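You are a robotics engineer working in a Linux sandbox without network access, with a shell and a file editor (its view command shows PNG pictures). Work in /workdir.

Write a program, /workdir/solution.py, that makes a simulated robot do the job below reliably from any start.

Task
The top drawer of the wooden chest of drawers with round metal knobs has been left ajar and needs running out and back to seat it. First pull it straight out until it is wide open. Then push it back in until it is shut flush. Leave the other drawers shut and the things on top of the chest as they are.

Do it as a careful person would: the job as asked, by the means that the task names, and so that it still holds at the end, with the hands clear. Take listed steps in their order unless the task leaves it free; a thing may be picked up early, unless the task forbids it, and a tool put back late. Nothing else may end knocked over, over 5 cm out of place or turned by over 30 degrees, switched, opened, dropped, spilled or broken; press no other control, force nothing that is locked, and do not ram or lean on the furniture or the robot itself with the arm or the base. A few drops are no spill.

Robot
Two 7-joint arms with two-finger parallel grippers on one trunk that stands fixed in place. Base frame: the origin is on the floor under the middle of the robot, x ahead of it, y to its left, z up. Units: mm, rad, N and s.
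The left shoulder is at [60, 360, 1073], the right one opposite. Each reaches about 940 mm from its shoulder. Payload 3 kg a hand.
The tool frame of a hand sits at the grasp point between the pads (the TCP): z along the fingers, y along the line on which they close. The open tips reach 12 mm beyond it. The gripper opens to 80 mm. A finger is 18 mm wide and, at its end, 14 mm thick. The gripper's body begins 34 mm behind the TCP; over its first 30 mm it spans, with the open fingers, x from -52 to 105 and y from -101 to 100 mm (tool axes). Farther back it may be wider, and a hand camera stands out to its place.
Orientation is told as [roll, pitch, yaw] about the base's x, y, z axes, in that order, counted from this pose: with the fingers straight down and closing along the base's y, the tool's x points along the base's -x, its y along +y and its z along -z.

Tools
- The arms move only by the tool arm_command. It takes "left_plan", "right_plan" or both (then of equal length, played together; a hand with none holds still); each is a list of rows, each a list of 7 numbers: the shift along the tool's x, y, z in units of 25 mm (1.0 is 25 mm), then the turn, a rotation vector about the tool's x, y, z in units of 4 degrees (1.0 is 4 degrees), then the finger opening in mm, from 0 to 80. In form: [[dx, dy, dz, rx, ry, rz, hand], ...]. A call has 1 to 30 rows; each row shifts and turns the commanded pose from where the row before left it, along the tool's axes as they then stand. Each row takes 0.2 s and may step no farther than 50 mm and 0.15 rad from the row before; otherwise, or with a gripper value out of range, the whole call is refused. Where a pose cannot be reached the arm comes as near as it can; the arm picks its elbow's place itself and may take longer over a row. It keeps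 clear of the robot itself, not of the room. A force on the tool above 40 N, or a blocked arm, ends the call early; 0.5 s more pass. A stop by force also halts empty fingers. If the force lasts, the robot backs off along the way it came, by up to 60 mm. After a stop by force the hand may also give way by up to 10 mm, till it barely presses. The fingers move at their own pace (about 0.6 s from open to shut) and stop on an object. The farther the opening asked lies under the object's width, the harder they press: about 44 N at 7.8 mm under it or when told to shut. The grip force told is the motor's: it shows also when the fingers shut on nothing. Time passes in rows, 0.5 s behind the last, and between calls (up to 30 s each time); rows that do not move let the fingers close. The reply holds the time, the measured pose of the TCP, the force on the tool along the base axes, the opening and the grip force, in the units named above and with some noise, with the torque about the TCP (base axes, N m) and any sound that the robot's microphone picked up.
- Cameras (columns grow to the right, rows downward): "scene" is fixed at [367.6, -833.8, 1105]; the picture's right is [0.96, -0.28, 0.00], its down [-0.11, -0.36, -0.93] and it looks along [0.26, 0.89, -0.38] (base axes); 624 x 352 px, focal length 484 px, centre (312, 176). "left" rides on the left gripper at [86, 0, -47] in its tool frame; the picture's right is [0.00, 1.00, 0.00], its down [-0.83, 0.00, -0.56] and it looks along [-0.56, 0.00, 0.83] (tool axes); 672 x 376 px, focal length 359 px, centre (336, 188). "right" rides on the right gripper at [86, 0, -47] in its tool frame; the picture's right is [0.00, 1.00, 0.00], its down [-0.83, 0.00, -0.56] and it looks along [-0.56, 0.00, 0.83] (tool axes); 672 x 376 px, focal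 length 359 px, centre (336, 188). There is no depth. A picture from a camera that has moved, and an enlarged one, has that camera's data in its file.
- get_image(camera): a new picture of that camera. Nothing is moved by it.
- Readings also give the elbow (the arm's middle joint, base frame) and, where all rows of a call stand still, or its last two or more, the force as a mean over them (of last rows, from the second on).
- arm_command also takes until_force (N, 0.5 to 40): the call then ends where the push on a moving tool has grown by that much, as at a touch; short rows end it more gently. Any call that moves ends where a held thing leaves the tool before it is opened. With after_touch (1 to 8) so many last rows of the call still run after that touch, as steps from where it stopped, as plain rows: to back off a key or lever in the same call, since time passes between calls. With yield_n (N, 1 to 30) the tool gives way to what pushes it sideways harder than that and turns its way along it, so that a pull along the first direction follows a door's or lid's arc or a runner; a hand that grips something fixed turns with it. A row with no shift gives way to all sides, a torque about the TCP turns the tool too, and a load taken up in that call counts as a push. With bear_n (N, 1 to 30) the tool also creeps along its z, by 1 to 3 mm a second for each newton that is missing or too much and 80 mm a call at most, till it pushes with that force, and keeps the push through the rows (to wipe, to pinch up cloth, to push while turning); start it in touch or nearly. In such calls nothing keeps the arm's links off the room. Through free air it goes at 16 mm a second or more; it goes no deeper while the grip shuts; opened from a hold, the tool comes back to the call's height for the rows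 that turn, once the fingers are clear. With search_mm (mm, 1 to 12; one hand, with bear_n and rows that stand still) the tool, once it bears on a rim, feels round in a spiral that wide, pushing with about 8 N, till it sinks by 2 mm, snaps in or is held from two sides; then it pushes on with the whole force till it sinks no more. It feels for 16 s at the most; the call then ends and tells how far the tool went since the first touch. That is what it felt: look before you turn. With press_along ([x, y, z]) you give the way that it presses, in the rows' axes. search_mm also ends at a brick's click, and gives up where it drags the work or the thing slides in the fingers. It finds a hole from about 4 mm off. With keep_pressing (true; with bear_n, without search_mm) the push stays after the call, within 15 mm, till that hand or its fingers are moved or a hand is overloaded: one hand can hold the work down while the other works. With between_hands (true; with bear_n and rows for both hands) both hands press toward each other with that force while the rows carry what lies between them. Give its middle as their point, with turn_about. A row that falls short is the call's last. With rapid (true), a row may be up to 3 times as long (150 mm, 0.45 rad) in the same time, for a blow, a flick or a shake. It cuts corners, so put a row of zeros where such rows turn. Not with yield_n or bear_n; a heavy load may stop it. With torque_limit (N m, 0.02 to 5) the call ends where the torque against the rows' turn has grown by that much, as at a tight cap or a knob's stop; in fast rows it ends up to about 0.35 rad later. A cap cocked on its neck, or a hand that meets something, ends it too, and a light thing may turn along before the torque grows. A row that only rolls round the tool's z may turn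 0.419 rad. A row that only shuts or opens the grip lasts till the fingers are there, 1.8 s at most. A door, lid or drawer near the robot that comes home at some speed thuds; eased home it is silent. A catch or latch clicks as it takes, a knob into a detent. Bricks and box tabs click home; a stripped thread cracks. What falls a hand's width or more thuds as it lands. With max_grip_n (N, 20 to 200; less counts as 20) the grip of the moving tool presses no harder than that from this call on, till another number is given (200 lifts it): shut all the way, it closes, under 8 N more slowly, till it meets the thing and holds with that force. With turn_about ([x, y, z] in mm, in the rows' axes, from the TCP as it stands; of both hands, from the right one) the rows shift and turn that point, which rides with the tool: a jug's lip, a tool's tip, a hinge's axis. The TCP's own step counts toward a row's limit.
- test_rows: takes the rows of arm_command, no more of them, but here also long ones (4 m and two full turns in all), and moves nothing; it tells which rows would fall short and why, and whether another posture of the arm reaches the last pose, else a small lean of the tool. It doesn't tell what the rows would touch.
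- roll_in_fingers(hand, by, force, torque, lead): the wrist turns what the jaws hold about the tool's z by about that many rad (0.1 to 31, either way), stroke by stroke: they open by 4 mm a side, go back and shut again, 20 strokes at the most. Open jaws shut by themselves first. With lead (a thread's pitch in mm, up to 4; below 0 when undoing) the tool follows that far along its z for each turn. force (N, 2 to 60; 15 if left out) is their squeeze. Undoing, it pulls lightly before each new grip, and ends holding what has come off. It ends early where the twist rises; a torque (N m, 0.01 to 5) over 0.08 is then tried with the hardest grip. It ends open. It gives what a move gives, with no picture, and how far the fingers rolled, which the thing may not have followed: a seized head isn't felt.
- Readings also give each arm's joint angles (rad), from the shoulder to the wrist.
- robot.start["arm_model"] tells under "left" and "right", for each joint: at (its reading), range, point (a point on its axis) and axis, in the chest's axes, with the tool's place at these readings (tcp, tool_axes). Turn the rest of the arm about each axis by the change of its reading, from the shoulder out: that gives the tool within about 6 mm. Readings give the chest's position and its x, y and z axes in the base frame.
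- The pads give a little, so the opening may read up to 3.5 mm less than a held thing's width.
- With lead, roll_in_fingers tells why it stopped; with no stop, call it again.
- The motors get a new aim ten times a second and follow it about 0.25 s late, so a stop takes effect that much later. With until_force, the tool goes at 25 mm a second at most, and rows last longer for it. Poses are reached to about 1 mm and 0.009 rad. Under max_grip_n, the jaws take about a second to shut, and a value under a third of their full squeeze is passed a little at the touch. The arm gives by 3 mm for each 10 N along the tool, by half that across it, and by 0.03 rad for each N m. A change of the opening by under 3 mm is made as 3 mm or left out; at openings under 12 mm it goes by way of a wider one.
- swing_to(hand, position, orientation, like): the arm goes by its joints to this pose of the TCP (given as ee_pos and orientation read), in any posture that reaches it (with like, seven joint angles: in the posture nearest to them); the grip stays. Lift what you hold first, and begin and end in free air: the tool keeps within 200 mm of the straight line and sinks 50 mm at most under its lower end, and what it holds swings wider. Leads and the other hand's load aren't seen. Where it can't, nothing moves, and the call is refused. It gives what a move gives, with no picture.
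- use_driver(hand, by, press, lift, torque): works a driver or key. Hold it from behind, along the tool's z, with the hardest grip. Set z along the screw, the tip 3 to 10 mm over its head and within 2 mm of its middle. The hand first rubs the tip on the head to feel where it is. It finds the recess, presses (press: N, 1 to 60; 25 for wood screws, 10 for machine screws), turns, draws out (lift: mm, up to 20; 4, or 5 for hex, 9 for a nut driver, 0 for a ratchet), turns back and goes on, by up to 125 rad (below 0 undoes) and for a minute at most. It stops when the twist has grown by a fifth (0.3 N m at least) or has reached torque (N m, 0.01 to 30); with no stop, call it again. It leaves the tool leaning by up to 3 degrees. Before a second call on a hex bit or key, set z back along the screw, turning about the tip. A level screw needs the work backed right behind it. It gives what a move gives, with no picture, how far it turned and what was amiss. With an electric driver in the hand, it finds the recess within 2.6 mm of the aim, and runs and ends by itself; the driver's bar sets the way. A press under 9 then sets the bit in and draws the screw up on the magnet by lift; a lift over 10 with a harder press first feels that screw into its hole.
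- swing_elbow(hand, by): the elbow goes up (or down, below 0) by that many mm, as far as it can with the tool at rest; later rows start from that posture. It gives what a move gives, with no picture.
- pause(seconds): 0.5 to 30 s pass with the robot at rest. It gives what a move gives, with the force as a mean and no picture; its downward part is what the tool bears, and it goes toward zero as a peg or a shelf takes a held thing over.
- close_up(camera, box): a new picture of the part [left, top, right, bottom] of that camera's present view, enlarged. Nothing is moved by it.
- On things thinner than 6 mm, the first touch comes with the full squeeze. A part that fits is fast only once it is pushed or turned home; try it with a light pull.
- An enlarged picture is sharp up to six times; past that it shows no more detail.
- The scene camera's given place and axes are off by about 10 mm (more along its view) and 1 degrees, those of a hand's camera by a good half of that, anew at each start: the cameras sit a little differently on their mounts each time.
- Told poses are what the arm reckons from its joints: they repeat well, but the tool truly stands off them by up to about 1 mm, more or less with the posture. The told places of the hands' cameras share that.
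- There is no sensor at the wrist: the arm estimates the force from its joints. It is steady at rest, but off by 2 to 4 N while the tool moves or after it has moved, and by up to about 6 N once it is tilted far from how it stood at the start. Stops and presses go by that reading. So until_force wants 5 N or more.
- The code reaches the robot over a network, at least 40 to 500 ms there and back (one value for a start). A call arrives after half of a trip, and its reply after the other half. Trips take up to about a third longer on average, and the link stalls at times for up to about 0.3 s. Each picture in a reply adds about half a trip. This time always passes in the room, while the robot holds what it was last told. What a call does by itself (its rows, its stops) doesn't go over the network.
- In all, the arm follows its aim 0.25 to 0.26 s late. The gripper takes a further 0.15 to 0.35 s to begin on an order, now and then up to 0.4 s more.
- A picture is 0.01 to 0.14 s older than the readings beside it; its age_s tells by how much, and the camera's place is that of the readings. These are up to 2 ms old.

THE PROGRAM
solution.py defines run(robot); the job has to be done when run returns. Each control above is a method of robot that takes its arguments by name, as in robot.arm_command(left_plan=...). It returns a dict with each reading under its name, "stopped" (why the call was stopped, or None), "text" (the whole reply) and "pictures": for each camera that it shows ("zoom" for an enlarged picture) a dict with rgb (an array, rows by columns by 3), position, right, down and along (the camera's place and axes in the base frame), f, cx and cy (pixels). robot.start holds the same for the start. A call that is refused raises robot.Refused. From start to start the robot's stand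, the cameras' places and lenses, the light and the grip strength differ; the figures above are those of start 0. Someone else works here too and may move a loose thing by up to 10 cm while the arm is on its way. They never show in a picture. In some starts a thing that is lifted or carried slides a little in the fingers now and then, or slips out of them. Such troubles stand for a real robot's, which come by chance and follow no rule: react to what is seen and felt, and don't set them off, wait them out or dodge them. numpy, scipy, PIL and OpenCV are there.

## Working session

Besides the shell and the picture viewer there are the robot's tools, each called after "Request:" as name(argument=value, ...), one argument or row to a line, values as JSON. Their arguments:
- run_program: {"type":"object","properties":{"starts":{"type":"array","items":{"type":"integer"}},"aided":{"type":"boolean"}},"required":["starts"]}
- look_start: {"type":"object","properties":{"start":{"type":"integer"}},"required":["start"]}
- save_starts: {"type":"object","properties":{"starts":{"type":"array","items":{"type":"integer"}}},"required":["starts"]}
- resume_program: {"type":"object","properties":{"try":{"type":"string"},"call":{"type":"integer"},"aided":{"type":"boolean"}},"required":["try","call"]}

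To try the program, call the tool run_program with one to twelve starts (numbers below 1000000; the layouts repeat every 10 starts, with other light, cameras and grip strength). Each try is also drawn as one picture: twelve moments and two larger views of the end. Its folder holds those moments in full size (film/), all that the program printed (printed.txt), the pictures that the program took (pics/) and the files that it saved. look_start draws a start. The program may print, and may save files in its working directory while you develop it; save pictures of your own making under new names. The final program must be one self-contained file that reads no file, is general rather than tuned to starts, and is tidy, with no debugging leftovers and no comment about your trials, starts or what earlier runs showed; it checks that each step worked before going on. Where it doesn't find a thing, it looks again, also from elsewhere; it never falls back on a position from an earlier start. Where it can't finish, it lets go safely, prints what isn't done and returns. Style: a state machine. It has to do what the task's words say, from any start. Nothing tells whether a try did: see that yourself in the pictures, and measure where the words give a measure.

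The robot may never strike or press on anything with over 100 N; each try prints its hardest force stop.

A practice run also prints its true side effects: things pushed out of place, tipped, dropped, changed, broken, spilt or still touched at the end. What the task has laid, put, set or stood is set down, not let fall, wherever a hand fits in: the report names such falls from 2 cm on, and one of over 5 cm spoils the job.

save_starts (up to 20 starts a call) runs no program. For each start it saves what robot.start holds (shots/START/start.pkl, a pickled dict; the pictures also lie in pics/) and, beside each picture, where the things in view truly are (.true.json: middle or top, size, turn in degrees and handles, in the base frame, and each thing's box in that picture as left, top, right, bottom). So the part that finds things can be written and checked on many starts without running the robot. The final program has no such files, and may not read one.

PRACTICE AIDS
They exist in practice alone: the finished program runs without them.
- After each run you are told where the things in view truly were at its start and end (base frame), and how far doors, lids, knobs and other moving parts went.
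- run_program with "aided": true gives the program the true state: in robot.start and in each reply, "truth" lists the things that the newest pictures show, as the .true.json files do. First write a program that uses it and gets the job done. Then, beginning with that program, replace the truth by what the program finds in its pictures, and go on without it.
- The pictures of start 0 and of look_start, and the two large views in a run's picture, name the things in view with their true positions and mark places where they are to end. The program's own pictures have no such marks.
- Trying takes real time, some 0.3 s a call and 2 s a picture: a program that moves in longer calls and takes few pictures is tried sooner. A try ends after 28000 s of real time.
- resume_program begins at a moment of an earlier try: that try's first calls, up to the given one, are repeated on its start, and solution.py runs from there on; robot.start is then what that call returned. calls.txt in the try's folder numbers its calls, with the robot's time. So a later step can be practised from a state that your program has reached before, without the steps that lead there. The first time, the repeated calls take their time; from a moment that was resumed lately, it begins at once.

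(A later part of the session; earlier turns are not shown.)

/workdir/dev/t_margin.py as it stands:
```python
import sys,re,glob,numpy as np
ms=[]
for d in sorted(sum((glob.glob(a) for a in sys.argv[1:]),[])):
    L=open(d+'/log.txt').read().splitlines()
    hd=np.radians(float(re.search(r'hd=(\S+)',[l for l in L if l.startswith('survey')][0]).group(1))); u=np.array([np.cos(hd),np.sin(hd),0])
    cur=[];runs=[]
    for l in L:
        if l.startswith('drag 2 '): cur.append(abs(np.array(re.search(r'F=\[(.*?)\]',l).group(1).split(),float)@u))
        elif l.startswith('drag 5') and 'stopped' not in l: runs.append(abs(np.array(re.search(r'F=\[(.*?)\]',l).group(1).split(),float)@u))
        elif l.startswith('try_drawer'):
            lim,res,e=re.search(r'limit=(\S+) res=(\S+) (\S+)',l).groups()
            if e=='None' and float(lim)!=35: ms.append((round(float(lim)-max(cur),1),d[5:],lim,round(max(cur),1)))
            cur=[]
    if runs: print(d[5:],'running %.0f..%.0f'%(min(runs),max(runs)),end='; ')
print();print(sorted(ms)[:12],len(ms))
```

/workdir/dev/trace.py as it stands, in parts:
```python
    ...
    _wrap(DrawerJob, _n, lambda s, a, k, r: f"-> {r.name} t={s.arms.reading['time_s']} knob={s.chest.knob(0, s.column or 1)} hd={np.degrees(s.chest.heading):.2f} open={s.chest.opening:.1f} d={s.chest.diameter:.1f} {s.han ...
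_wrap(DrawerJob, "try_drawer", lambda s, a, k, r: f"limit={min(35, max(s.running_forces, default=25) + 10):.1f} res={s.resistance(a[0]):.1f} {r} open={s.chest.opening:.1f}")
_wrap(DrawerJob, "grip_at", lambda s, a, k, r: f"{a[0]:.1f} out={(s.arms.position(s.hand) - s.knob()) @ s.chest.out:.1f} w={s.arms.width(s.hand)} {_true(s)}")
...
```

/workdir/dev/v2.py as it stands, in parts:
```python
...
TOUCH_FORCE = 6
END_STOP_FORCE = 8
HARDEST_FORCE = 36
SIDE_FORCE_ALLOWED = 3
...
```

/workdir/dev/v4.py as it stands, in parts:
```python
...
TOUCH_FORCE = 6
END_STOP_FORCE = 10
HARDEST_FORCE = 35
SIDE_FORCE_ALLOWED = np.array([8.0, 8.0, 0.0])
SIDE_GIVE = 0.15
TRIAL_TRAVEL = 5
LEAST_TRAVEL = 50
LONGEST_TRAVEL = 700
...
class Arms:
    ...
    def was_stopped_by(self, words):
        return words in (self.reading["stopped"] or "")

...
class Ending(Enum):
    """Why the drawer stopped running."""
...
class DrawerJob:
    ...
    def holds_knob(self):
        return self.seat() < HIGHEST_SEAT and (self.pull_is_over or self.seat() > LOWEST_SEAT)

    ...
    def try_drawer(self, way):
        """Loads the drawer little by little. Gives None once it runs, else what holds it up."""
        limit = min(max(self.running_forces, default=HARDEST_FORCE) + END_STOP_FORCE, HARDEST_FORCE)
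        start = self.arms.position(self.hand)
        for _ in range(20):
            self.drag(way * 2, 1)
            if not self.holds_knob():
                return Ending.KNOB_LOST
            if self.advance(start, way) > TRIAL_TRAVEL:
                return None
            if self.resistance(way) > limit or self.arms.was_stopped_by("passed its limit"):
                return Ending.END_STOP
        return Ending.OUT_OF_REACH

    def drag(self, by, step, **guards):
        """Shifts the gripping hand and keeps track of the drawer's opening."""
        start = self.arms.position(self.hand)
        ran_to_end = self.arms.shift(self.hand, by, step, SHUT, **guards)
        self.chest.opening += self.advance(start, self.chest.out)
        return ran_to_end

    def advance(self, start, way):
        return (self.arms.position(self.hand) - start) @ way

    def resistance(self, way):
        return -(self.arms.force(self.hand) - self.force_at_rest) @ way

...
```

Request:
run_program(
  starts=[75,76,78,79,80,82,83,84,91,94,97,104],
)

```text
start 75: the program ran to its end; ended at 139 s after 73 calls; force stops 0; side effects: none; picture: runs/031_start75/film.png
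truly, at the start (base frame, mm): top chest drawer middle [867.0, -350.0, 679.0], slid to 50.0 (shut 0.0, open 343.0); index card middle [858.0, -200.0, 800.0], turned -90.0 degrees; kitchen scale tare button middle [842.0, -25.0, 819.0], slid to -0.0 (shut 0.0, open 2.0); kitchen scale middle [928.0, 30.0, 809.0], turned -90.0 degrees; microfibre cloth middle [915.0, -517.0, 803.0], its own corners [[782.0, -390.0, 803.0], [787.0, -640.0, 803.0], [1039.0, -638.0, 803.0], [1035.0, -389.0, 804.0]], 100% lying open
truly, at the end (base frame, mm): top chest drawer middle [917.0, -350.0, 679.0], slid to 0.0 (shut 0.0, open 343.0); kitchen scale tare button middle [842.0, -25.0, 819.0], slid to -0.0 (shut 0.0, open 2.0); index card middle [858.0, -200.0, 800.0], turned -90.0 degrees; kitchen scale middle [928.0, 30.0, 809.0], turned -90.0 degrees; tape measure middle [977.0, -100.0, 686.0], turned 20.0 degrees
truly, parts that move: top chest drawer slides from 0 (shut) to 343 (open) mm: 50 at the start, 0 to 343 on the way, 0 at the end; kitchen scale tare button slides from 0 (shut) to 2 (open) mm: -0 at the start, -0 to -0 on the way, -0 at the end; second chest drawer slides from 0 (shut) to 343 (open) mm: 0 at the start, 0 to 0 on the way, 0 at the end
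The top drawer was pulled out to its end stop, about 343 mm.
It is shut, +0.8 mm from the plane of the other drawers as measured.

start 76: the program ran to its end; ended at 187 s after 110 calls; force stops 0; side effects: none; picture: runs/031_start76/film.png
truly, at the start (base frame, mm): top chest drawer middle [867.0, -300.0, 679.0], slid to 50.0 (shut 0.0, open 343.0); kitchen scale middle [928.0, 80.0, 809.0], turned -90.0 degrees; microfibre cloth middle [915.0, -467.0, 803.0], its own corners [[782.0, -340.0, 803.0], [787.0, -590.0, 803.0], [1039.0, -588.0, 803.0], [1035.0, -339.0, 804.0]], 100% lying open
truly, at the end (base frame, mm): top chest drawer middle [917.0, -300.0, 679.0], slid to 0.0 (shut 0.0, open 343.0); kitchen scale tare button middle [842.0, 25.0, 819.0], slid to -0.0 (shut 0.0, open 2.0); index card middle [858.0, -150.0, 800.0], turned -90.0 degrees; kitchen scale middle [928.0, 80.0, 809.0], turned -90.0 degrees; tape measure middle [977.0, -50.0, 686.0], turned 20.0 degrees
truly, parts that move: top chest drawer slides from 0 (shut) to 343 (open) mm: 50 at the start, -0 to 343 on the way, 0 at the end; kitchen scale tare button slides from 0 (shut) to 2 (open) mm: -0 at the start, -0 to -0 on the way, -0 at the end; second chest drawer slides from 0 (shut) to 343 (open) mm: 0 at the start, 0 to 0 on the way, 0 at the end; dial turns from 0 (shut) to 355 (open) degrees: 0 at the start, 0 to 0 on the way, 0 at the end
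The knob slipped or the drawer stuck; taking a new hold.
The top drawer was pulled out to its end stop, about 345 mm.
It is shut, +0.9 mm from the plane of the other drawers as measured.

start 78: the program ran to its end; ended at 135 s after 75 calls; force stops 0; side effects: none; picture: runs/031_start78/film.png
truly, at the start (base frame, mm): top chest drawer middle [867.0, -350.0, 679.0], slid to 50.0 (shut 0.0, open 343.0); index card middle [858.0, -200.0, 800.0], turned -90.0 degrees; kitchen scale middle [928.0, 30.0, 809.0], turned -90.0 degrees
truly, at the end (base frame, mm): top chest drawer middle [917.0, -350.0, 679.0], slid to 0.0 (shut 0.0, open 343.0); kitchen scale tare button middle [842.0, -25.0, 819.0], slid to -0.0 (shut 0.0, open 2.0); index card middle [858.0, -200.0, 800.0], turned -90.0 degrees; kitchen scale middle [928.0, 30.0, 809.0], turned -90.0 degrees; tape measure middle [977.0, -100.0, 686.0], turned 20.0 degrees
truly, parts that move: top chest drawer slides from 0 (shut) to 343 (open) mm: 50 at the start, 0 to 343 on the way, 0 at the end; kitchen scale tare button slides from 0 (shut) to 2 (open) mm: -0 at the start, -0 to -0 on the way, -0 at the end; second chest drawer slides from 0 (shut) to 343 (open) mm: 0 at the start, 0 to 0 on the way, 0 at the end; dial turns from 0 (shut) to 355 (open) degrees: 0 at the start, 0 to 0 on the way, 0 at the end
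The top drawer was pulled out to its end stop, about 345 mm.
It is shut, +1.4 mm from the plane of the other drawers as measured.

start 79: the program ran to its end; ended at 151 s after 72 calls; force stops 0; side effects: none; picture: runs/031_start79/film.png
truly, at the start (base frame, mm): top chest drawer middle [867.0, -300.0, 679.0], slid to 50.0 (shut 0.0, open 343.0); tumbler middle [888.0, -700.0, 846.0], turned 0.0 degrees
truly, at the end (base frame, mm): top chest drawer middle [917.0, -300.0, 679.0], slid to 0.0 (shut 0.0, open 343.0); kitchen scale tare button middle [842.0, 25.0, 819.0], slid to -0.0 (shut 0.0, open 2.0); index card middle [858.0, -150.0, 800.0], turned -90.0 degrees; kitchen scale middle [928.0, 80.0, 809.0], turned -90.0 degrees; tape measure middle [977.0, -50.0, 686.0], turned 20.0 degrees
truly, parts that move: top chest drawer slides from 0 (shut) to 343 (open) mm: 50 at the start, -0 to 343 on the way, 0 at the end; kitchen scale tare button slides from 0 (shut) to 2 (open) mm: -0 at the start, -0 to -0 on the way, -0 at the end; second chest drawer slides from 0 (shut) to 343 (open) mm: 0 at the start, 0 to 0 on the way, 0 at the end
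The top drawer was pulled out to its end stop, about 343 mm.
It is shut, +0.6 mm from the plane of the other drawers as measured.

start 80: the program ran to its end; ended at 155 s after 86 calls; force stops 0; side effects: none; picture: runs/031_start80/film.png
truly, at the start (base frame, mm): top chest drawer middle [867.0, -300.0, 679.0], slid to 50.0 (shut 0.0, open 343.0); kitchen scale middle [928.0, 80.0, 809.0], turned -90.0 degrees; tumbler middle [888.0, -700.0, 846.0], turned 0.0 degrees
truly, at the end (base frame, mm): top chest drawer middle [917.0, -300.0, 679.0], slid to 0.0 (shut 0.0, open 343.0); kitchen scale tare button middle [842.0, 25.0, 819.0], slid to -0.0 (shut 0.0, open 2.0); index card middle [858.0, -150.0, 800.0], turned -90.0 degrees; kitchen scale middle [928.0, 80.0, 809.0], turned -90.0 degrees; tape measure middle [977.0, -50.0, 686.0], turned 20.0 degrees
truly, parts that move: top chest drawer slides from 0 (shut) to 343 (open) mm: 50 at the start, -0 to 343 on the way, 0 at the end; kitchen scale tare button slides from 0 (shut) to 2 (open) mm: -0 at the start, -0 to -0 on the way, -0 at the end; second chest drawer slides from 0 (shut) to 343 (open) mm: 0 at the start, 0 to 0 on the way, 0 at the end; dial turns from 0 (shut) to 355 (open) degrees: 0 at the start, 0 to 0 on the way, 0 at the end
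The top drawer was pulled out to its end stop, about 344 mm.
It is shut, +0.4 mm from the plane of the other drawers as measured.

start 82: the program ran to its end; ended at 133 s after 72 calls; force stops 0; side effects: none; picture: runs/031_start82/film.png
truly, at the start (base frame, mm): top chest drawer middle [867.0, -350.0, 679.0], slid to 50.0 (shut 0.0, open 343.0); index card middle [858.0, -200.0, 800.0], turned -90.0 degrees; kitchen scale middle [928.0, 30.0, 809.0], turned -90.0 degrees; microfibre cloth middle [915.0, -517.0, 803.0], its own corners [[782.0, -390.0, 803.0], [787.0, -640.0, 803.0], [1039.0, -638.0, 803.0], [1035.0, -389.0, 804.0]], 100% lying open
truly, at the end (base frame, mm): top chest drawer middle [917.0, -350.0, 679.0], slid to 0.0 (shut 0.0, open 343.0); kitchen scale tare button middle [842.0, -25.0, 819.0], slid to -0.0 (shut 0.0, open 2.0); index card middle [858.0, -200.0, 800.0], turned -90.0 degrees; kitchen scale middle [928.0, 30.0, 809.0], turned -90.0 degrees; tape measure middle [977.0, -100.0, 686.0], turned 20.0 degrees
truly, parts that move: top chest drawer slides from 0 (shut) to 343 (open) mm: 50 at the start, 0 to 343 on the way, 0 at the end; kitchen scale tare button slides from 0 (shut) to 2 (open) mm: -0 at the start, -0 to -0 on the way, -0 at the end; second chest drawer slides from 0 (shut) to 343 (open) mm: 0 at the start, 0 to 0 on the way, 0 at the end; dial turns from 0 (shut) to 355 (open) degrees: 0 at the start, 0 to 0 on the way, 0 at the end
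The top drawer was pulled out to its end stop, about 343 mm.
It is shut, +2.1 mm from the plane of the other drawers as measured.

start 83: the program ran to its end; ended at 164 s after 81 calls; force stops 0; side effects: none; picture: runs/031_start83/film.png
truly, at the start (base frame, mm): top chest drawer middle [867.0, -300.0, 679.0], slid to 50.0 (shut 0.0, open 343.0); tumbler middle [888.0, -700.0, 846.0], turned 0.0 degrees; kitchen scale middle [928.0, 80.0, 809.0], turned -90.0 degrees
truly, at the end (base frame, mm): top chest drawer middle [917.0, -300.0, 679.0], slid to 0.0 (shut 0.0, open 343.0); kitchen scale tare button middle [842.0, 25.0, 819.0], slid to -0.0 (shut 0.0, open 2.0); index card middle [858.0, -150.0, 800.0], turned -90.0 degrees; kitchen scale middle [928.0, 80.0, 809.0], turned -90.0 degrees; tape measure middle [977.0, -50.0, 686.0], turned 20.0 degrees
truly, parts that move: top chest drawer slides from 0 (shut) to 343 (open) mm: 50 at the start, -0 to 343 on the way, 0 at the end; kitchen scale tare button slides from 0 (shut) to 2 (open) mm: -0 at the start, -0 to -0 on the way, -0 at the end; second chest drawer slides from 0 (shut) to 343 (open) mm: 0 at the start, 0 to 0 on the way, 0 at the end; dial turns from 0 (shut) to 355 (open) degrees: 0 at the start, 0 to 0 on the way, 0 at the end
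The top drawer was pulled out to its end stop, about 344 mm.
It is shut, +0.3 mm from the plane of the other drawers as measured.

start 84: the program ran to its end; ended at 147 s after 76 calls; force stops 0; side effects: none; picture: runs/031_start84/film.png
truly, at the start (base frame, mm): top chest drawer middle [896.0, 401.0, 679.0], slid to 50.0 (shut 0.0, open 343.0); kitchen scale tare button middle [649.0, 613.0, 819.0], slid to -0.0 (shut 0.0, open 2.0); kitchen scale middle [670.0, 713.0, 809.0], turned -45.0 degrees; index card middle [784.0, 500.0, 800.0], turned -45.0 degrees; tape measure middle [762.0, 620.0, 686.0], turned 65.0 degrees
truly, at the end (base frame, mm): top chest drawer middle [931.0, 436.0, 679.0], slid to 0.0 (shut 0.0, open 343.0); index card middle [784.0, 500.0, 800.0], turned -45.0 degrees; kitchen scale middle [670.0, 713.0, 809.0], turned -45.0 degrees; ink pad middle [981.0, 599.0, 808.0], turned -45.0 degrees
truly, parts that move: top chest drawer slides from 0 (shut) to 343 (open) mm: 50 at the start, 0 to 343 on the way, 0 at the end; kitchen scale tare button slides from 0 (shut) to 2 (open) mm: -0 at the start, -0 to -0 on the way, -0 at the end; second chest drawer slides from 0 (shut) to 343 (open) mm: 0 at the start, 0 to 0 on the way, 0 at the end; dial turns from 0 (shut) to 355 (open) degrees: 0 at the start, 0 to 0 on the way, 0 at the end
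The top drawer was pulled out to its end stop, about 343 mm.
It is shut, -1.3 mm from the plane of the other drawers as measured.

start 91: the program ran to its end; ended at 138 s after 78 calls; force stops 1, the hardest at 40 N; side effects: none; picture: runs/031_start91/film.png
truly, at the start (base frame, mm): top chest drawer middle [817.0, -200.0, 679.0], slid to 50.0 (shut 0.0, open 343.0); index card middle [808.0, -50.0, 800.0], turned -90.0 degrees; kitchen scale tare button middle [792.0, 125.0, 819.0], slid to -0.0 (shut 0.0, open 2.0); microfibre cloth middle [865.0, -367.0, 803.0], its own corners [[732.0, -240.0, 803.0], [737.0, -490.0, 803.0], [989.0, -488.0, 803.0], [985.0, -239.0, 804.0]], 100% lying open; kitchen scale middle [878.0, 180.0, 809.0], turned -90.0 degrees
truly, at the end (base frame, mm): top chest drawer middle [867.0, -200.0, 679.0], slid to 0.0 (shut 0.0, open 343.0); kitchen scale tare button middle [792.0, 125.0, 819.0], slid to -0.0 (shut 0.0, open 2.0); index card middle [808.0, -50.0, 800.0], turned -90.0 degrees; kitchen scale middle [878.0, 180.0, 809.0], turned -90.0 degrees; tumbler middle [838.0, -600.0, 846.0], turned 0.0 degrees; ink pad middle [1018.0, -120.0, 808.0], turned -90.0 degrees; microfibre cloth middle [865.0, -367.0, 803.0], its own corners [[732.0, -240.0, 803.0], [737.0, -490.0, 803.0], [989.0, -488.0, 803.0], [985.0, -239.0, 804.0]], 100% lying open
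truly, parts that move: top chest drawer slides from 0 (shut) to 343 (open) mm: 50 at the start, 0 to 343 on the way, 0 at the end; kitchen scale tare button slides from 0 (shut) to 2 (open) mm: -0 at the start, -0 to -0 on the way, -0 at the end; second chest drawer slides from 0 (shut) to 343 (open) mm: 0 at the start, 0 to 0 on the way, 0 at the end
The top drawer was pulled out to its end stop, about 342 mm.
It is shut, -1.1 mm from the plane of the other drawers as measured.

start 94: the program ran to its end; ended at 165 s after 93 calls; force stops 0; side effects: none; picture: runs/031_start94/film.png
truly, at the start (base frame, mm): top chest drawer middle [896.0, 401.0, 679.0], slid to 50.0 (shut 0.0, open 343.0); kitchen scale tare button middle [649.0, 613.0, 819.0], slid to -0.0 (shut 0.0, open 2.0); kitchen scale middle [670.0, 713.0, 809.0], turned -45.0 degrees; index card middle [784.0, 500.0, 800.0], turned -45.0 degrees; tape measure middle [762.0, 620.0, 686.0], turned 65.0 degrees
truly, at the end (base frame, mm): top chest drawer middle [931.0, 436.0, 679.0], slid to 0.0 (shut 0.0, open 343.0); index card middle [784.0, 500.0, 800.0], turned -45.0 degrees; kitchen scale tare button middle [649.0, 613.0, 819.0], slid to -0.0 (shut 0.0, open 2.0); kitchen scale middle [670.0, 713.0, 809.0], turned -45.0 degrees; ink pad middle [981.0, 599.0, 808.0], turned -45.0 degrees
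truly, parts that move: top chest drawer slides from 0 (shut) to 343 (open) mm: 50 at the start, -0 to 343 on the way, 0 at the end; kitchen scale tare button slides from 0 (shut) to 2 (open) mm: -0 at the start, -0 to -0 on the way, -0 at the end; second chest drawer slides from 0 (shut) to 343 (open) mm: 0 at the start, 0 to 0 on the way, 0 at the end
The top drawer was pulled out to its end stop, about 344 mm.
It is shut, -1.3 mm from the plane of the other drawers as measured.

start 97: the program ran to its end; ended at 140 s after 73 calls; force stops 0; side effects: none; picture: runs/031_start97/film.png
truly, at the start (base frame, mm): top chest drawer middle [817.0, -200.0, 679.0], slid to 50.0 (shut 0.0, open 343.0); kitchen scale middle [878.0, 180.0, 809.0], turned -90.0 degrees; tumbler middle [838.0, -600.0, 846.0], turned 0.0 degrees; index card middle [808.0, -50.0, 800.0], turned -90.0 degrees; tape measure middle [877.0, 50.0, 686.0], turned 20.0 degrees
truly, at the end (base frame, mm): top chest drawer middle [867.0, -200.0, 679.0], slid to 0.0 (shut 0.0, open 343.0); index card middle [808.0, -50.0, 800.0], turned -90.0 degrees; kitchen scale middle [878.0, 180.0, 809.0], turned -90.0 degrees; tumbler middle [838.0, -600.0, 846.0], turned 0.0 degrees; ink pad middle [1018.0, -120.0, 808.0], turned -90.0 degrees; microfibre cloth middle [865.0, -367.0, 803.0], its own corners [[732.0, -240.0, 803.0], [737.0, -490.0, 803.0], [989.0, -488.0, 803.0], [985.0, -239.0, 804.0]], 100% lying open
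truly, parts that move: top chest drawer slides from 0 (shut) to 343 (open) mm: 50 at the start, 0 to 343 on the way, 0 at the end; kitchen scale tare button slides from 0 (shut) to 2 (open) mm: -0 at the start, -0 to -0 on the way, -0 at the end; second chest drawer slides from 0 (shut) to 343 (open) mm: 0 at the start, 0 to 0 on the way, 0 at the end; dial turns from 0 (shut) to 355 (open) degrees: 0 at the start, 0 to 0 on the way, 0 at the end
The top drawer was pulled out to its end stop, about 343 mm.
It is shut, -1.1 mm from the plane of the other drawers as measured.

start 104: the program ran to its end; ended at 135 s after 73 calls; force stops 0; side effects: none; picture: runs/031_start104/film.png
truly, at the start (base frame, mm): top chest drawer middle [896.0, 401.0, 679.0], slid to 50.0 (shut 0.0, open 343.0); kitchen scale tare button middle [649.0, 613.0, 819.0], slid to -0.0 (shut 0.0, open 2.0); kitchen scale middle [670.0, 713.0, 809.0], turned -45.0 degrees; index card middle [784.0, 500.0, 800.0], turned -45.0 degrees
truly, at the end (base frame, mm): top chest drawer middle [931.0, 436.0, 679.0], slid to 0.0 (shut 0.0, open 343.0); index card middle [784.0, 500.0, 800.0], turned -45.0 degrees; kitchen scale middle [670.0, 713.0, 809.0], turned -45.0 degrees
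truly, parts that move: top chest drawer slides from 0 (shut) to 343 (open) mm: 50 at the start, -0 to 343 on the way, 0 at the end; kitchen scale tare button slides from 0 (shut) to 2 (open) mm: -0 at the start, -0 to -0 on the way, -0 at the end; second chest drawer slides from 0 (shut) to 343 (open) mm: 0 at the start, 0 to 0 on the way, 0 at the end
The top drawer was pulled out to its end stop, about 344 mm.
It is shut, -0.3 mm from the plane of the other drawers as measured.
```

```bash
cd /workdir && python3 dev/t_stat.py 'runs/031_*'; python3 dev/t_margin.py 'runs/031_*' | tail -1; grep -h "travel False" runs/031_*/log.txt
```

```text
031_start75 w [34.2, 31.9, 34.2] out [-11.2, -11.2, -11.6] pullw 31.5..31.9 grip 21.7 run 19..20 ends [(30.8, END, 343.0), (34.0, END, -0.4)] clr [39] {F40: 0, chg: 2, blk: 0, body: 0} 
031_start76 w [33.9, 31.2, 33.9, 29.6, 32.8, 31.6, 33.9] out [-10.4, -11.1, -10.4, -10.9, -10.9, -10.9, -12.7] pullw 26.1..32.0 grip 28.4 run 20..22 ends [(38.1, KNO, 344.1), (37.4, END, 345.0), (36.5, END, 2.1)] clr [43, 36] {F40: 0, chg: 3, blk: 0, body: 0} [survey, take_stand, sight, grasp, seat_fingers, pull, inspect, grasp, seat_fingers, pull, grasp, push, inspect, withdraw]
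031_start78 w [34.1, 31.9, 34.2] out [-9.7, -10.1, -10.9] pullw 31.8..32.0 grip 21.2 run 18..18 ends [(35.2, END, 344.7), (36.2, END, 1.4)] clr [37] {F40: 0, chg: 2, blk: 0, body: 0} 
031_start79 w [34.2, 32.0, 34.2] out [-10.3, -10.4, -10.5] pullw 31.9..32.0 grip 39.8 run 14..17 ends [(28.9, END, 343.5), (27.3, END, 0.6)] clr [38] {F40: 0, chg: 2, blk: 0, body: 0} 
031_start80 w [34.2, 31.6, 34.2] out [-10.8, -10.8, -11.2] pullw 31.4..31.6 grip 36.4 run 15..17 ends [(30.3, END, 343.6), (29.4, END, 0.4)] clr [35] {F40: 0, chg: 4, blk: 0, body: 0} 
031_start82 w [34.2, 31.0, 34.2] out [-11.9, -12.2, -12.4] pullw 29.8..31.0 grip 25.9 run 15..16 ends [(30.7, END, 343.3), (26.1, END, 0.6)] clr [43] {F40: 0, chg: 2, blk: 0, body: 0} 
031_start83 w [34.1, 31.7, 34.1] out [-10.1, -10.3, -11.5] pullw 31.2..31.7 grip 26.8 run 16..19 ends [(34.7, END, 344.3), (27.7, END, 1.6)] clr [37] {F40: 0, chg: 3, blk: 0, body: 0} 
031_start84 w [34.1, 31.5, 34.1] out [-9.7, -10.2, -10.2] pullw 31.2..31.5 grip 44.0 run 19..20 ends [(33.1, END, 343.1), (34.9, END, -0.0)] clr [65] {F40: 0, chg: 2, blk: 0, body: 0} 
031_start91 w [34.2, 31.5, 34.2] out [-11.2, -11.1, -11.2] pullw 29.5..31.4 grip 33.9 run 14..15 ends [(30.2, END, 342.3), (26.6, END, -1.1)] clr [48] {F40: 1, chg: 2, blk: 0, body: 0} 
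031_start94 w [34.3, 32.6, 34.3] out [-9.8, -10.4, -10.7] pullw 32.4..32.6 grip 24.2 run 14..15 ends [(28.8, END, 343.7), (29.3, END, 0.2)] clr [63] {F40: 0, chg: 5, blk: 0, body: 0} 
031_start97 w [34.2, 31.7, 34.2] out [-10.7, -10.5, -10.9] pullw 31.7..31.7 grip 34.2 run 17..18 ends [(29.1, END, 343.3), (31.6, END, 0.1)] clr [43] {F40: 0, chg: 2, blk: 0, body: 0} 
031_start104 w [34.1, 32.5, 34.1] out [-11.4, -11.8, -12.2] pullw 32.5..32.5 grip 22.0 run 15..15 ends [(28.1, END, 344.2), (30.2, END, 1.0)] clr [63] {F40: 0, chg: 2, blk: 0, body: 0} 
[(np.float64(7.7), '031_start94', '24.6', np.float64(16.9)), (np.float64(9.1), '031_start80', '25.2', np.float64(16.1)), (np.float64(9.3), '031_start83', '28.4', np.float64(19.1)), (np.float64(9.3), '031_start91', '26.6', np.float64(17.3)), (np.float64(9.9), '031_start76', '30.5', np.float64(20.6)), (np.float64(10.1), '031_start80', '27.2', np.float64(17.1)), (np.float64(11.4), '031_start94', '26.7', np.float64(15.3)), (np.float64(11.6), '031_start94', '26.7', np.float64(15.1))] 8
```

```bash
cd /workdir && grep -v "^travel" runs/031_start76/log.txt | sed -n 4,62p | cut -c1-150
```

```text
grip_at 0.0 out=-10.4 w=33.9 
grasp -> SEAT t=32.9 knob=[694.4 -44.7 698.2] hd=-0.01 open=50.0 d=33.5 right 1 rest=[-0.7  0.1 -1.7] grip=28.4 q=[1.232, 1.361, -0.841, 1.59, -0.431,
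grip_at 14.1 out=-11.1 w=31.2 
seat_fingers -> PULL t=39.4 knob=[694.4 -44.7 698.2] hd=-0.01 open=50.0 d=33.5 right 1 rest=[ 0.1 -0.5 -2. ] grip=28.1 q=[1.232, 1.33, -0.834, 1.593, 
drag 2 [705.5 -39.5 711.2] F=[ 3.3 -4.   4.9] w=31.2   
drag 2 [705.5 -39.5 711.2] F=[ 7.  -3.2  4.3] w=31.2   
drag 2 [705.4 -39.5 711.3] F=[13.7 -1.1  2.4] w=31.2   
drag 2 [705.1 -39.5 711.3] F=[19.9  0.9  1.6] w=31.2   
drag 2 [702.9 -39.5 711.1] F=[20.   0.   1.7] w=31.2   
drag 2 [701.4 -39.3 711.3] F=[20.7 -0.4  2.5] w=31.2   
drag 2 [699.1 -39.3 711.4] F=[21.5 -0.8  3.5] w=31.2   
try_drawer limit=35.0 res=21.5 None open=56.4
drag 50 [650.1 -39.4 711.4] F=[23.2 -2.4  1.9] w=31.2   
drag 50 [599.1 -39.5 711.7] F=[23.2  0.3  0.1] w=31.2   
drag 50 [547.7 -39.2 711.4] F=[21.8  0.2  1.7] w=31.2   
drag 50 [497.  -39.4 711.7] F=[24.3 -2.6 -1. ] w=31.2   
drag 50 [446.5 -39.4 711.6] F=[22.4 -0.9  2.2] w=31.2   
drag 50 [412.3 -38.6 712.5] F=[3.6 2.2 1.7] w=30.0  stopped in row 16 (right hand): the force on the tool changed by as much as was asked; the 
drag 2 [412.3 -38.5 712.6] F=[11.   3.6  2.3] w=29.6   
drag 2 [412.2 -38.5 712.6] F=[14.3  4.2  2.4] w=29.6   
drag 2 [412.2 -38.5 712.6] F=[21.   6.8  1.8] w=29.6   
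drag 2 [412.1 -38.5 712.6] F=[24.7  7.3  1.7] w=29.6   
drag 2 [412.1 -38.5 712.7] F=[31.5 10.1  1. ] w=29.6   
drag 2 [411.4 -37.5 715.5] F=[38.1 13.6  9.8] w=26.1   
try_drawer limit=34.3 res=38.1 Ending.KNOB_LOST open=344.1
pull -> INSPECT t=79.7 knob=[400.3 -44.7 698.2] hd=-0.01 open=344.1 d=33.5 right 1 rest=[ 0.1 -0.5 -2. ] grip=28.2 q=[2.04, 1.15, -0.909, 2.368, -0.37
inspect -> GRASP t=83.9 knob=[401.8 -44.7 698.2] hd=-0.01 open=342.6 d=33.5 right 1 rest=[ 0.1 -0.5 -2. ] grip=0.0 q=[2.213, 0.899, -0.967, 2.424, -0.
grip_at 0.0 out=-10.4 w=33.9 
grasp -> SEAT t=90.8 knob=[401.8 -44.7 698.2] hd=-0.01 open=342.6 d=33.5 right 1 rest=[-0.3 -0.2  1. ] grip=27.5 q=[2.011, 1.183, -0.883, 2.36, -0.363
grip_at 14.1 out=-10.9 w=29.6 
grip_at 11.9 out=-10.9 w=32.8 
grip_at 13.8 out=-10.9 w=31.6 
seat_fingers -> PULL t=111.2 knob=[401.8 -44.7 698.2] hd=-0.01 open=342.6 d=33.5 right 1 rest=[ 1.9 -0.6 -0.2] grip=27.6 q=[2.021, 1.154, -0.897, 2.36
drag 2 [412.7 -39.4 711.3] F=[ -0.1 -10.1  13.3] w=31.6   
drag 2 [412.7 -39.4 711.3] F=[ 6.2 -7.8 12.5] w=31.6   
drag 2 [412.6 -39.4 711.3] F=[ 9.6 -7.3 12.6] w=31.6   
drag 2 [412.6 -39.4 711.3] F=[16.2 -4.9 11.7] w=31.6   
drag 2 [412.5 -39.4 711.3] F=[19.7 -4.6 11.7] w=31.6   
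drag 2 [411.8 -39.5 711.3] F=[24.  -4.3 11.8] w=31.6   
drag 2 [411.7 -39.6 711.3] F=[30.2 -2.  11. ] w=31.6   
drag 2 [411.5 -39.6 711.4] F=[33.7 -1.6 10.3] w=31.6   
drag 2 [410.3 -39.2 711.3] F=[37.4 -1.2  9.7] w=32.0   
try_drawer limit=34.3 res=37.4 Ending.END_STOP open=345.0
pull -> GRASP t=120.4 knob=[399.4 -44.7 698.2] hd=-0.01 open=345.0 d=33.5 right 1 rest=[ 1.9 -0.6 -0.2] grip=27.7 q=[2.046, 1.168, -0.902, 2.367, -0.3
grip_at 0.0 out=-12.7 w=33.9 
grasp -> PUSH t=128.9 knob=[399.4 -44.7 698.2] hd=-0.01 open=345.0 d=33.5 right 1 rest=[ 0.9 -1.3  0. ] grip=27.6 q=[2.009, 1.182, -0.878, 2.358, -0.3
drag 2 [412.1 -46.5 698.4] F=[-9.3 -3.4  3.5] w=33.9   
drag 2 [412.1 -46.5 698.4] F=[-13.1  -3.6   3.2] w=33.9   
drag 2 [412.2 -46.5 698.4] F=[-19.4  -5.8   4.2] w=33.9   
drag 2 [413.5 -46.5 698.6] F=[-19.8  -5.5   4. ] w=33.9   
drag 2 [415.8 -46.8 698.4] F=[-20.5  -5.7   5.5] w=33.9   
drag 2 [417.4 -46.7 698.4] F=[-20.5  -5.6   5.8] w=33.9   
try_drawer limit=35.0 res=20.5 None open=339.7
drag 50 [467.4 -46.7 698.2] F=[-20.4  -5.4   3.6] w=33.9   
drag 50 [517.3 -46.5 698.4] F=[-20.   -6.9   0.6] w=33.9   
drag 50 [567.  -46.7 698.4] F=[-19.7  -6.5  -0.6] w=33.9   
drag 50 [609.2 -46.6 698.5] F=[2.4 3.1 1.3] w=33.9  stopped in row 18 (right hand): the force on the tool changed by as much as was asked; the 
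drag 2 [609.2 -46.6 698.5] F=[-1.4  2.3  1. ] w=33.9   
drag 2 [609.2 -46.6 698.5] F=[-8.7  0.   2.5] w=33.9   
```

```bash
cd /workdir && python3 - <<'EOF'
p='dev/v4.py'
s=open(p).read()
def rep(a,b):
    global s
    assert s.count(a)==1,(a,s.count(a))
    s=s.replace(a,b)
rep("END_STOP_FORCE = 10\n","END_STOP_FORCE = 8\n")
rep("TRIAL_TRAVEL = 5\n","TRIAL_STEP, TRIAL_TRAVEL = 1.5, 5\n")
rep('''            self.drag(way * 2, 1)
            if not self.holds_knob():
                return Ending.KNOB_LOST
            if self.advance(start, way) > TRIAL_TRAVEL:
                return None
            if self.resistance(way) > limit or self.arms.was_stopped_by("passed its limit"):
                return Ending.END_STOP
''','''            self.drag(way * TRIAL_STEP, TRIAL_STEP)
            if self.advance(start, way) > TRIAL_TRAVEL and self.holds_knob():
                return None
            if self.resistance(way) > limit or self.arms.was_stopped_by("passed its limit"):
                return Ending.END_STOP
            if not self.holds_knob():
                return Ending.KNOB_LOST
''')
open(p,'w').write(s)
p='dev/trace.py'
s=open(p).read()
s=s.replace("default=25) + 10","default=35) + END_STOP_FORCE")
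open(p,'w').write(s)
EOF
cat dev/v4.py dev/trace.py > solution.py; sed -n '/^class DrawerJob/,$p' dev/v4.py | sed -n '/def pull/,/def withdraw/p'
```

```text
    def pull(self):
        """Pulls the drawer straight out to its end stop."""
        ending = self.run_drawer(self.chest.out)
        if ending is Ending.KNOB_LOST or self.chest.opening < self.ajar + LEAST_TRAVEL:
            print("The knob slipped or the drawer stuck; taking a new hold.")
            return State.INSPECT
        self.pull_is_over, self.running_forces = True, []
        self.widest = self.chest.opening
        self.was_wide_open = ending is Ending.END_STOP
        if not self.was_wide_open:
            self.troubles.append(f"the arm could not follow the drawer beyond {self.widest:.0f} mm")
        return State.GRASP

    def push(self):
        """Eases the drawer in and presses it home."""
        self.run_drawer(-self.chest.out)
        return State.INSPECT

    def inspect(self):
        """Lets go and measures where the drawer stands."""
        self.let_go()
        for look in MEASURING_LOOKS:
            opening = measure_opening(self.look_at_knob(*look), self.mounts[self.hand], self.chest, self.column)
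            if opening is not None:
                self.chest.opening = opening
                self.is_flush = self.pull_is_over and opening < FLUSH
                return State.WITHDRAW if self.is_flush else State.GRASP
        raise Trouble("the knob could not be found again")

    def withdraw(self):
```

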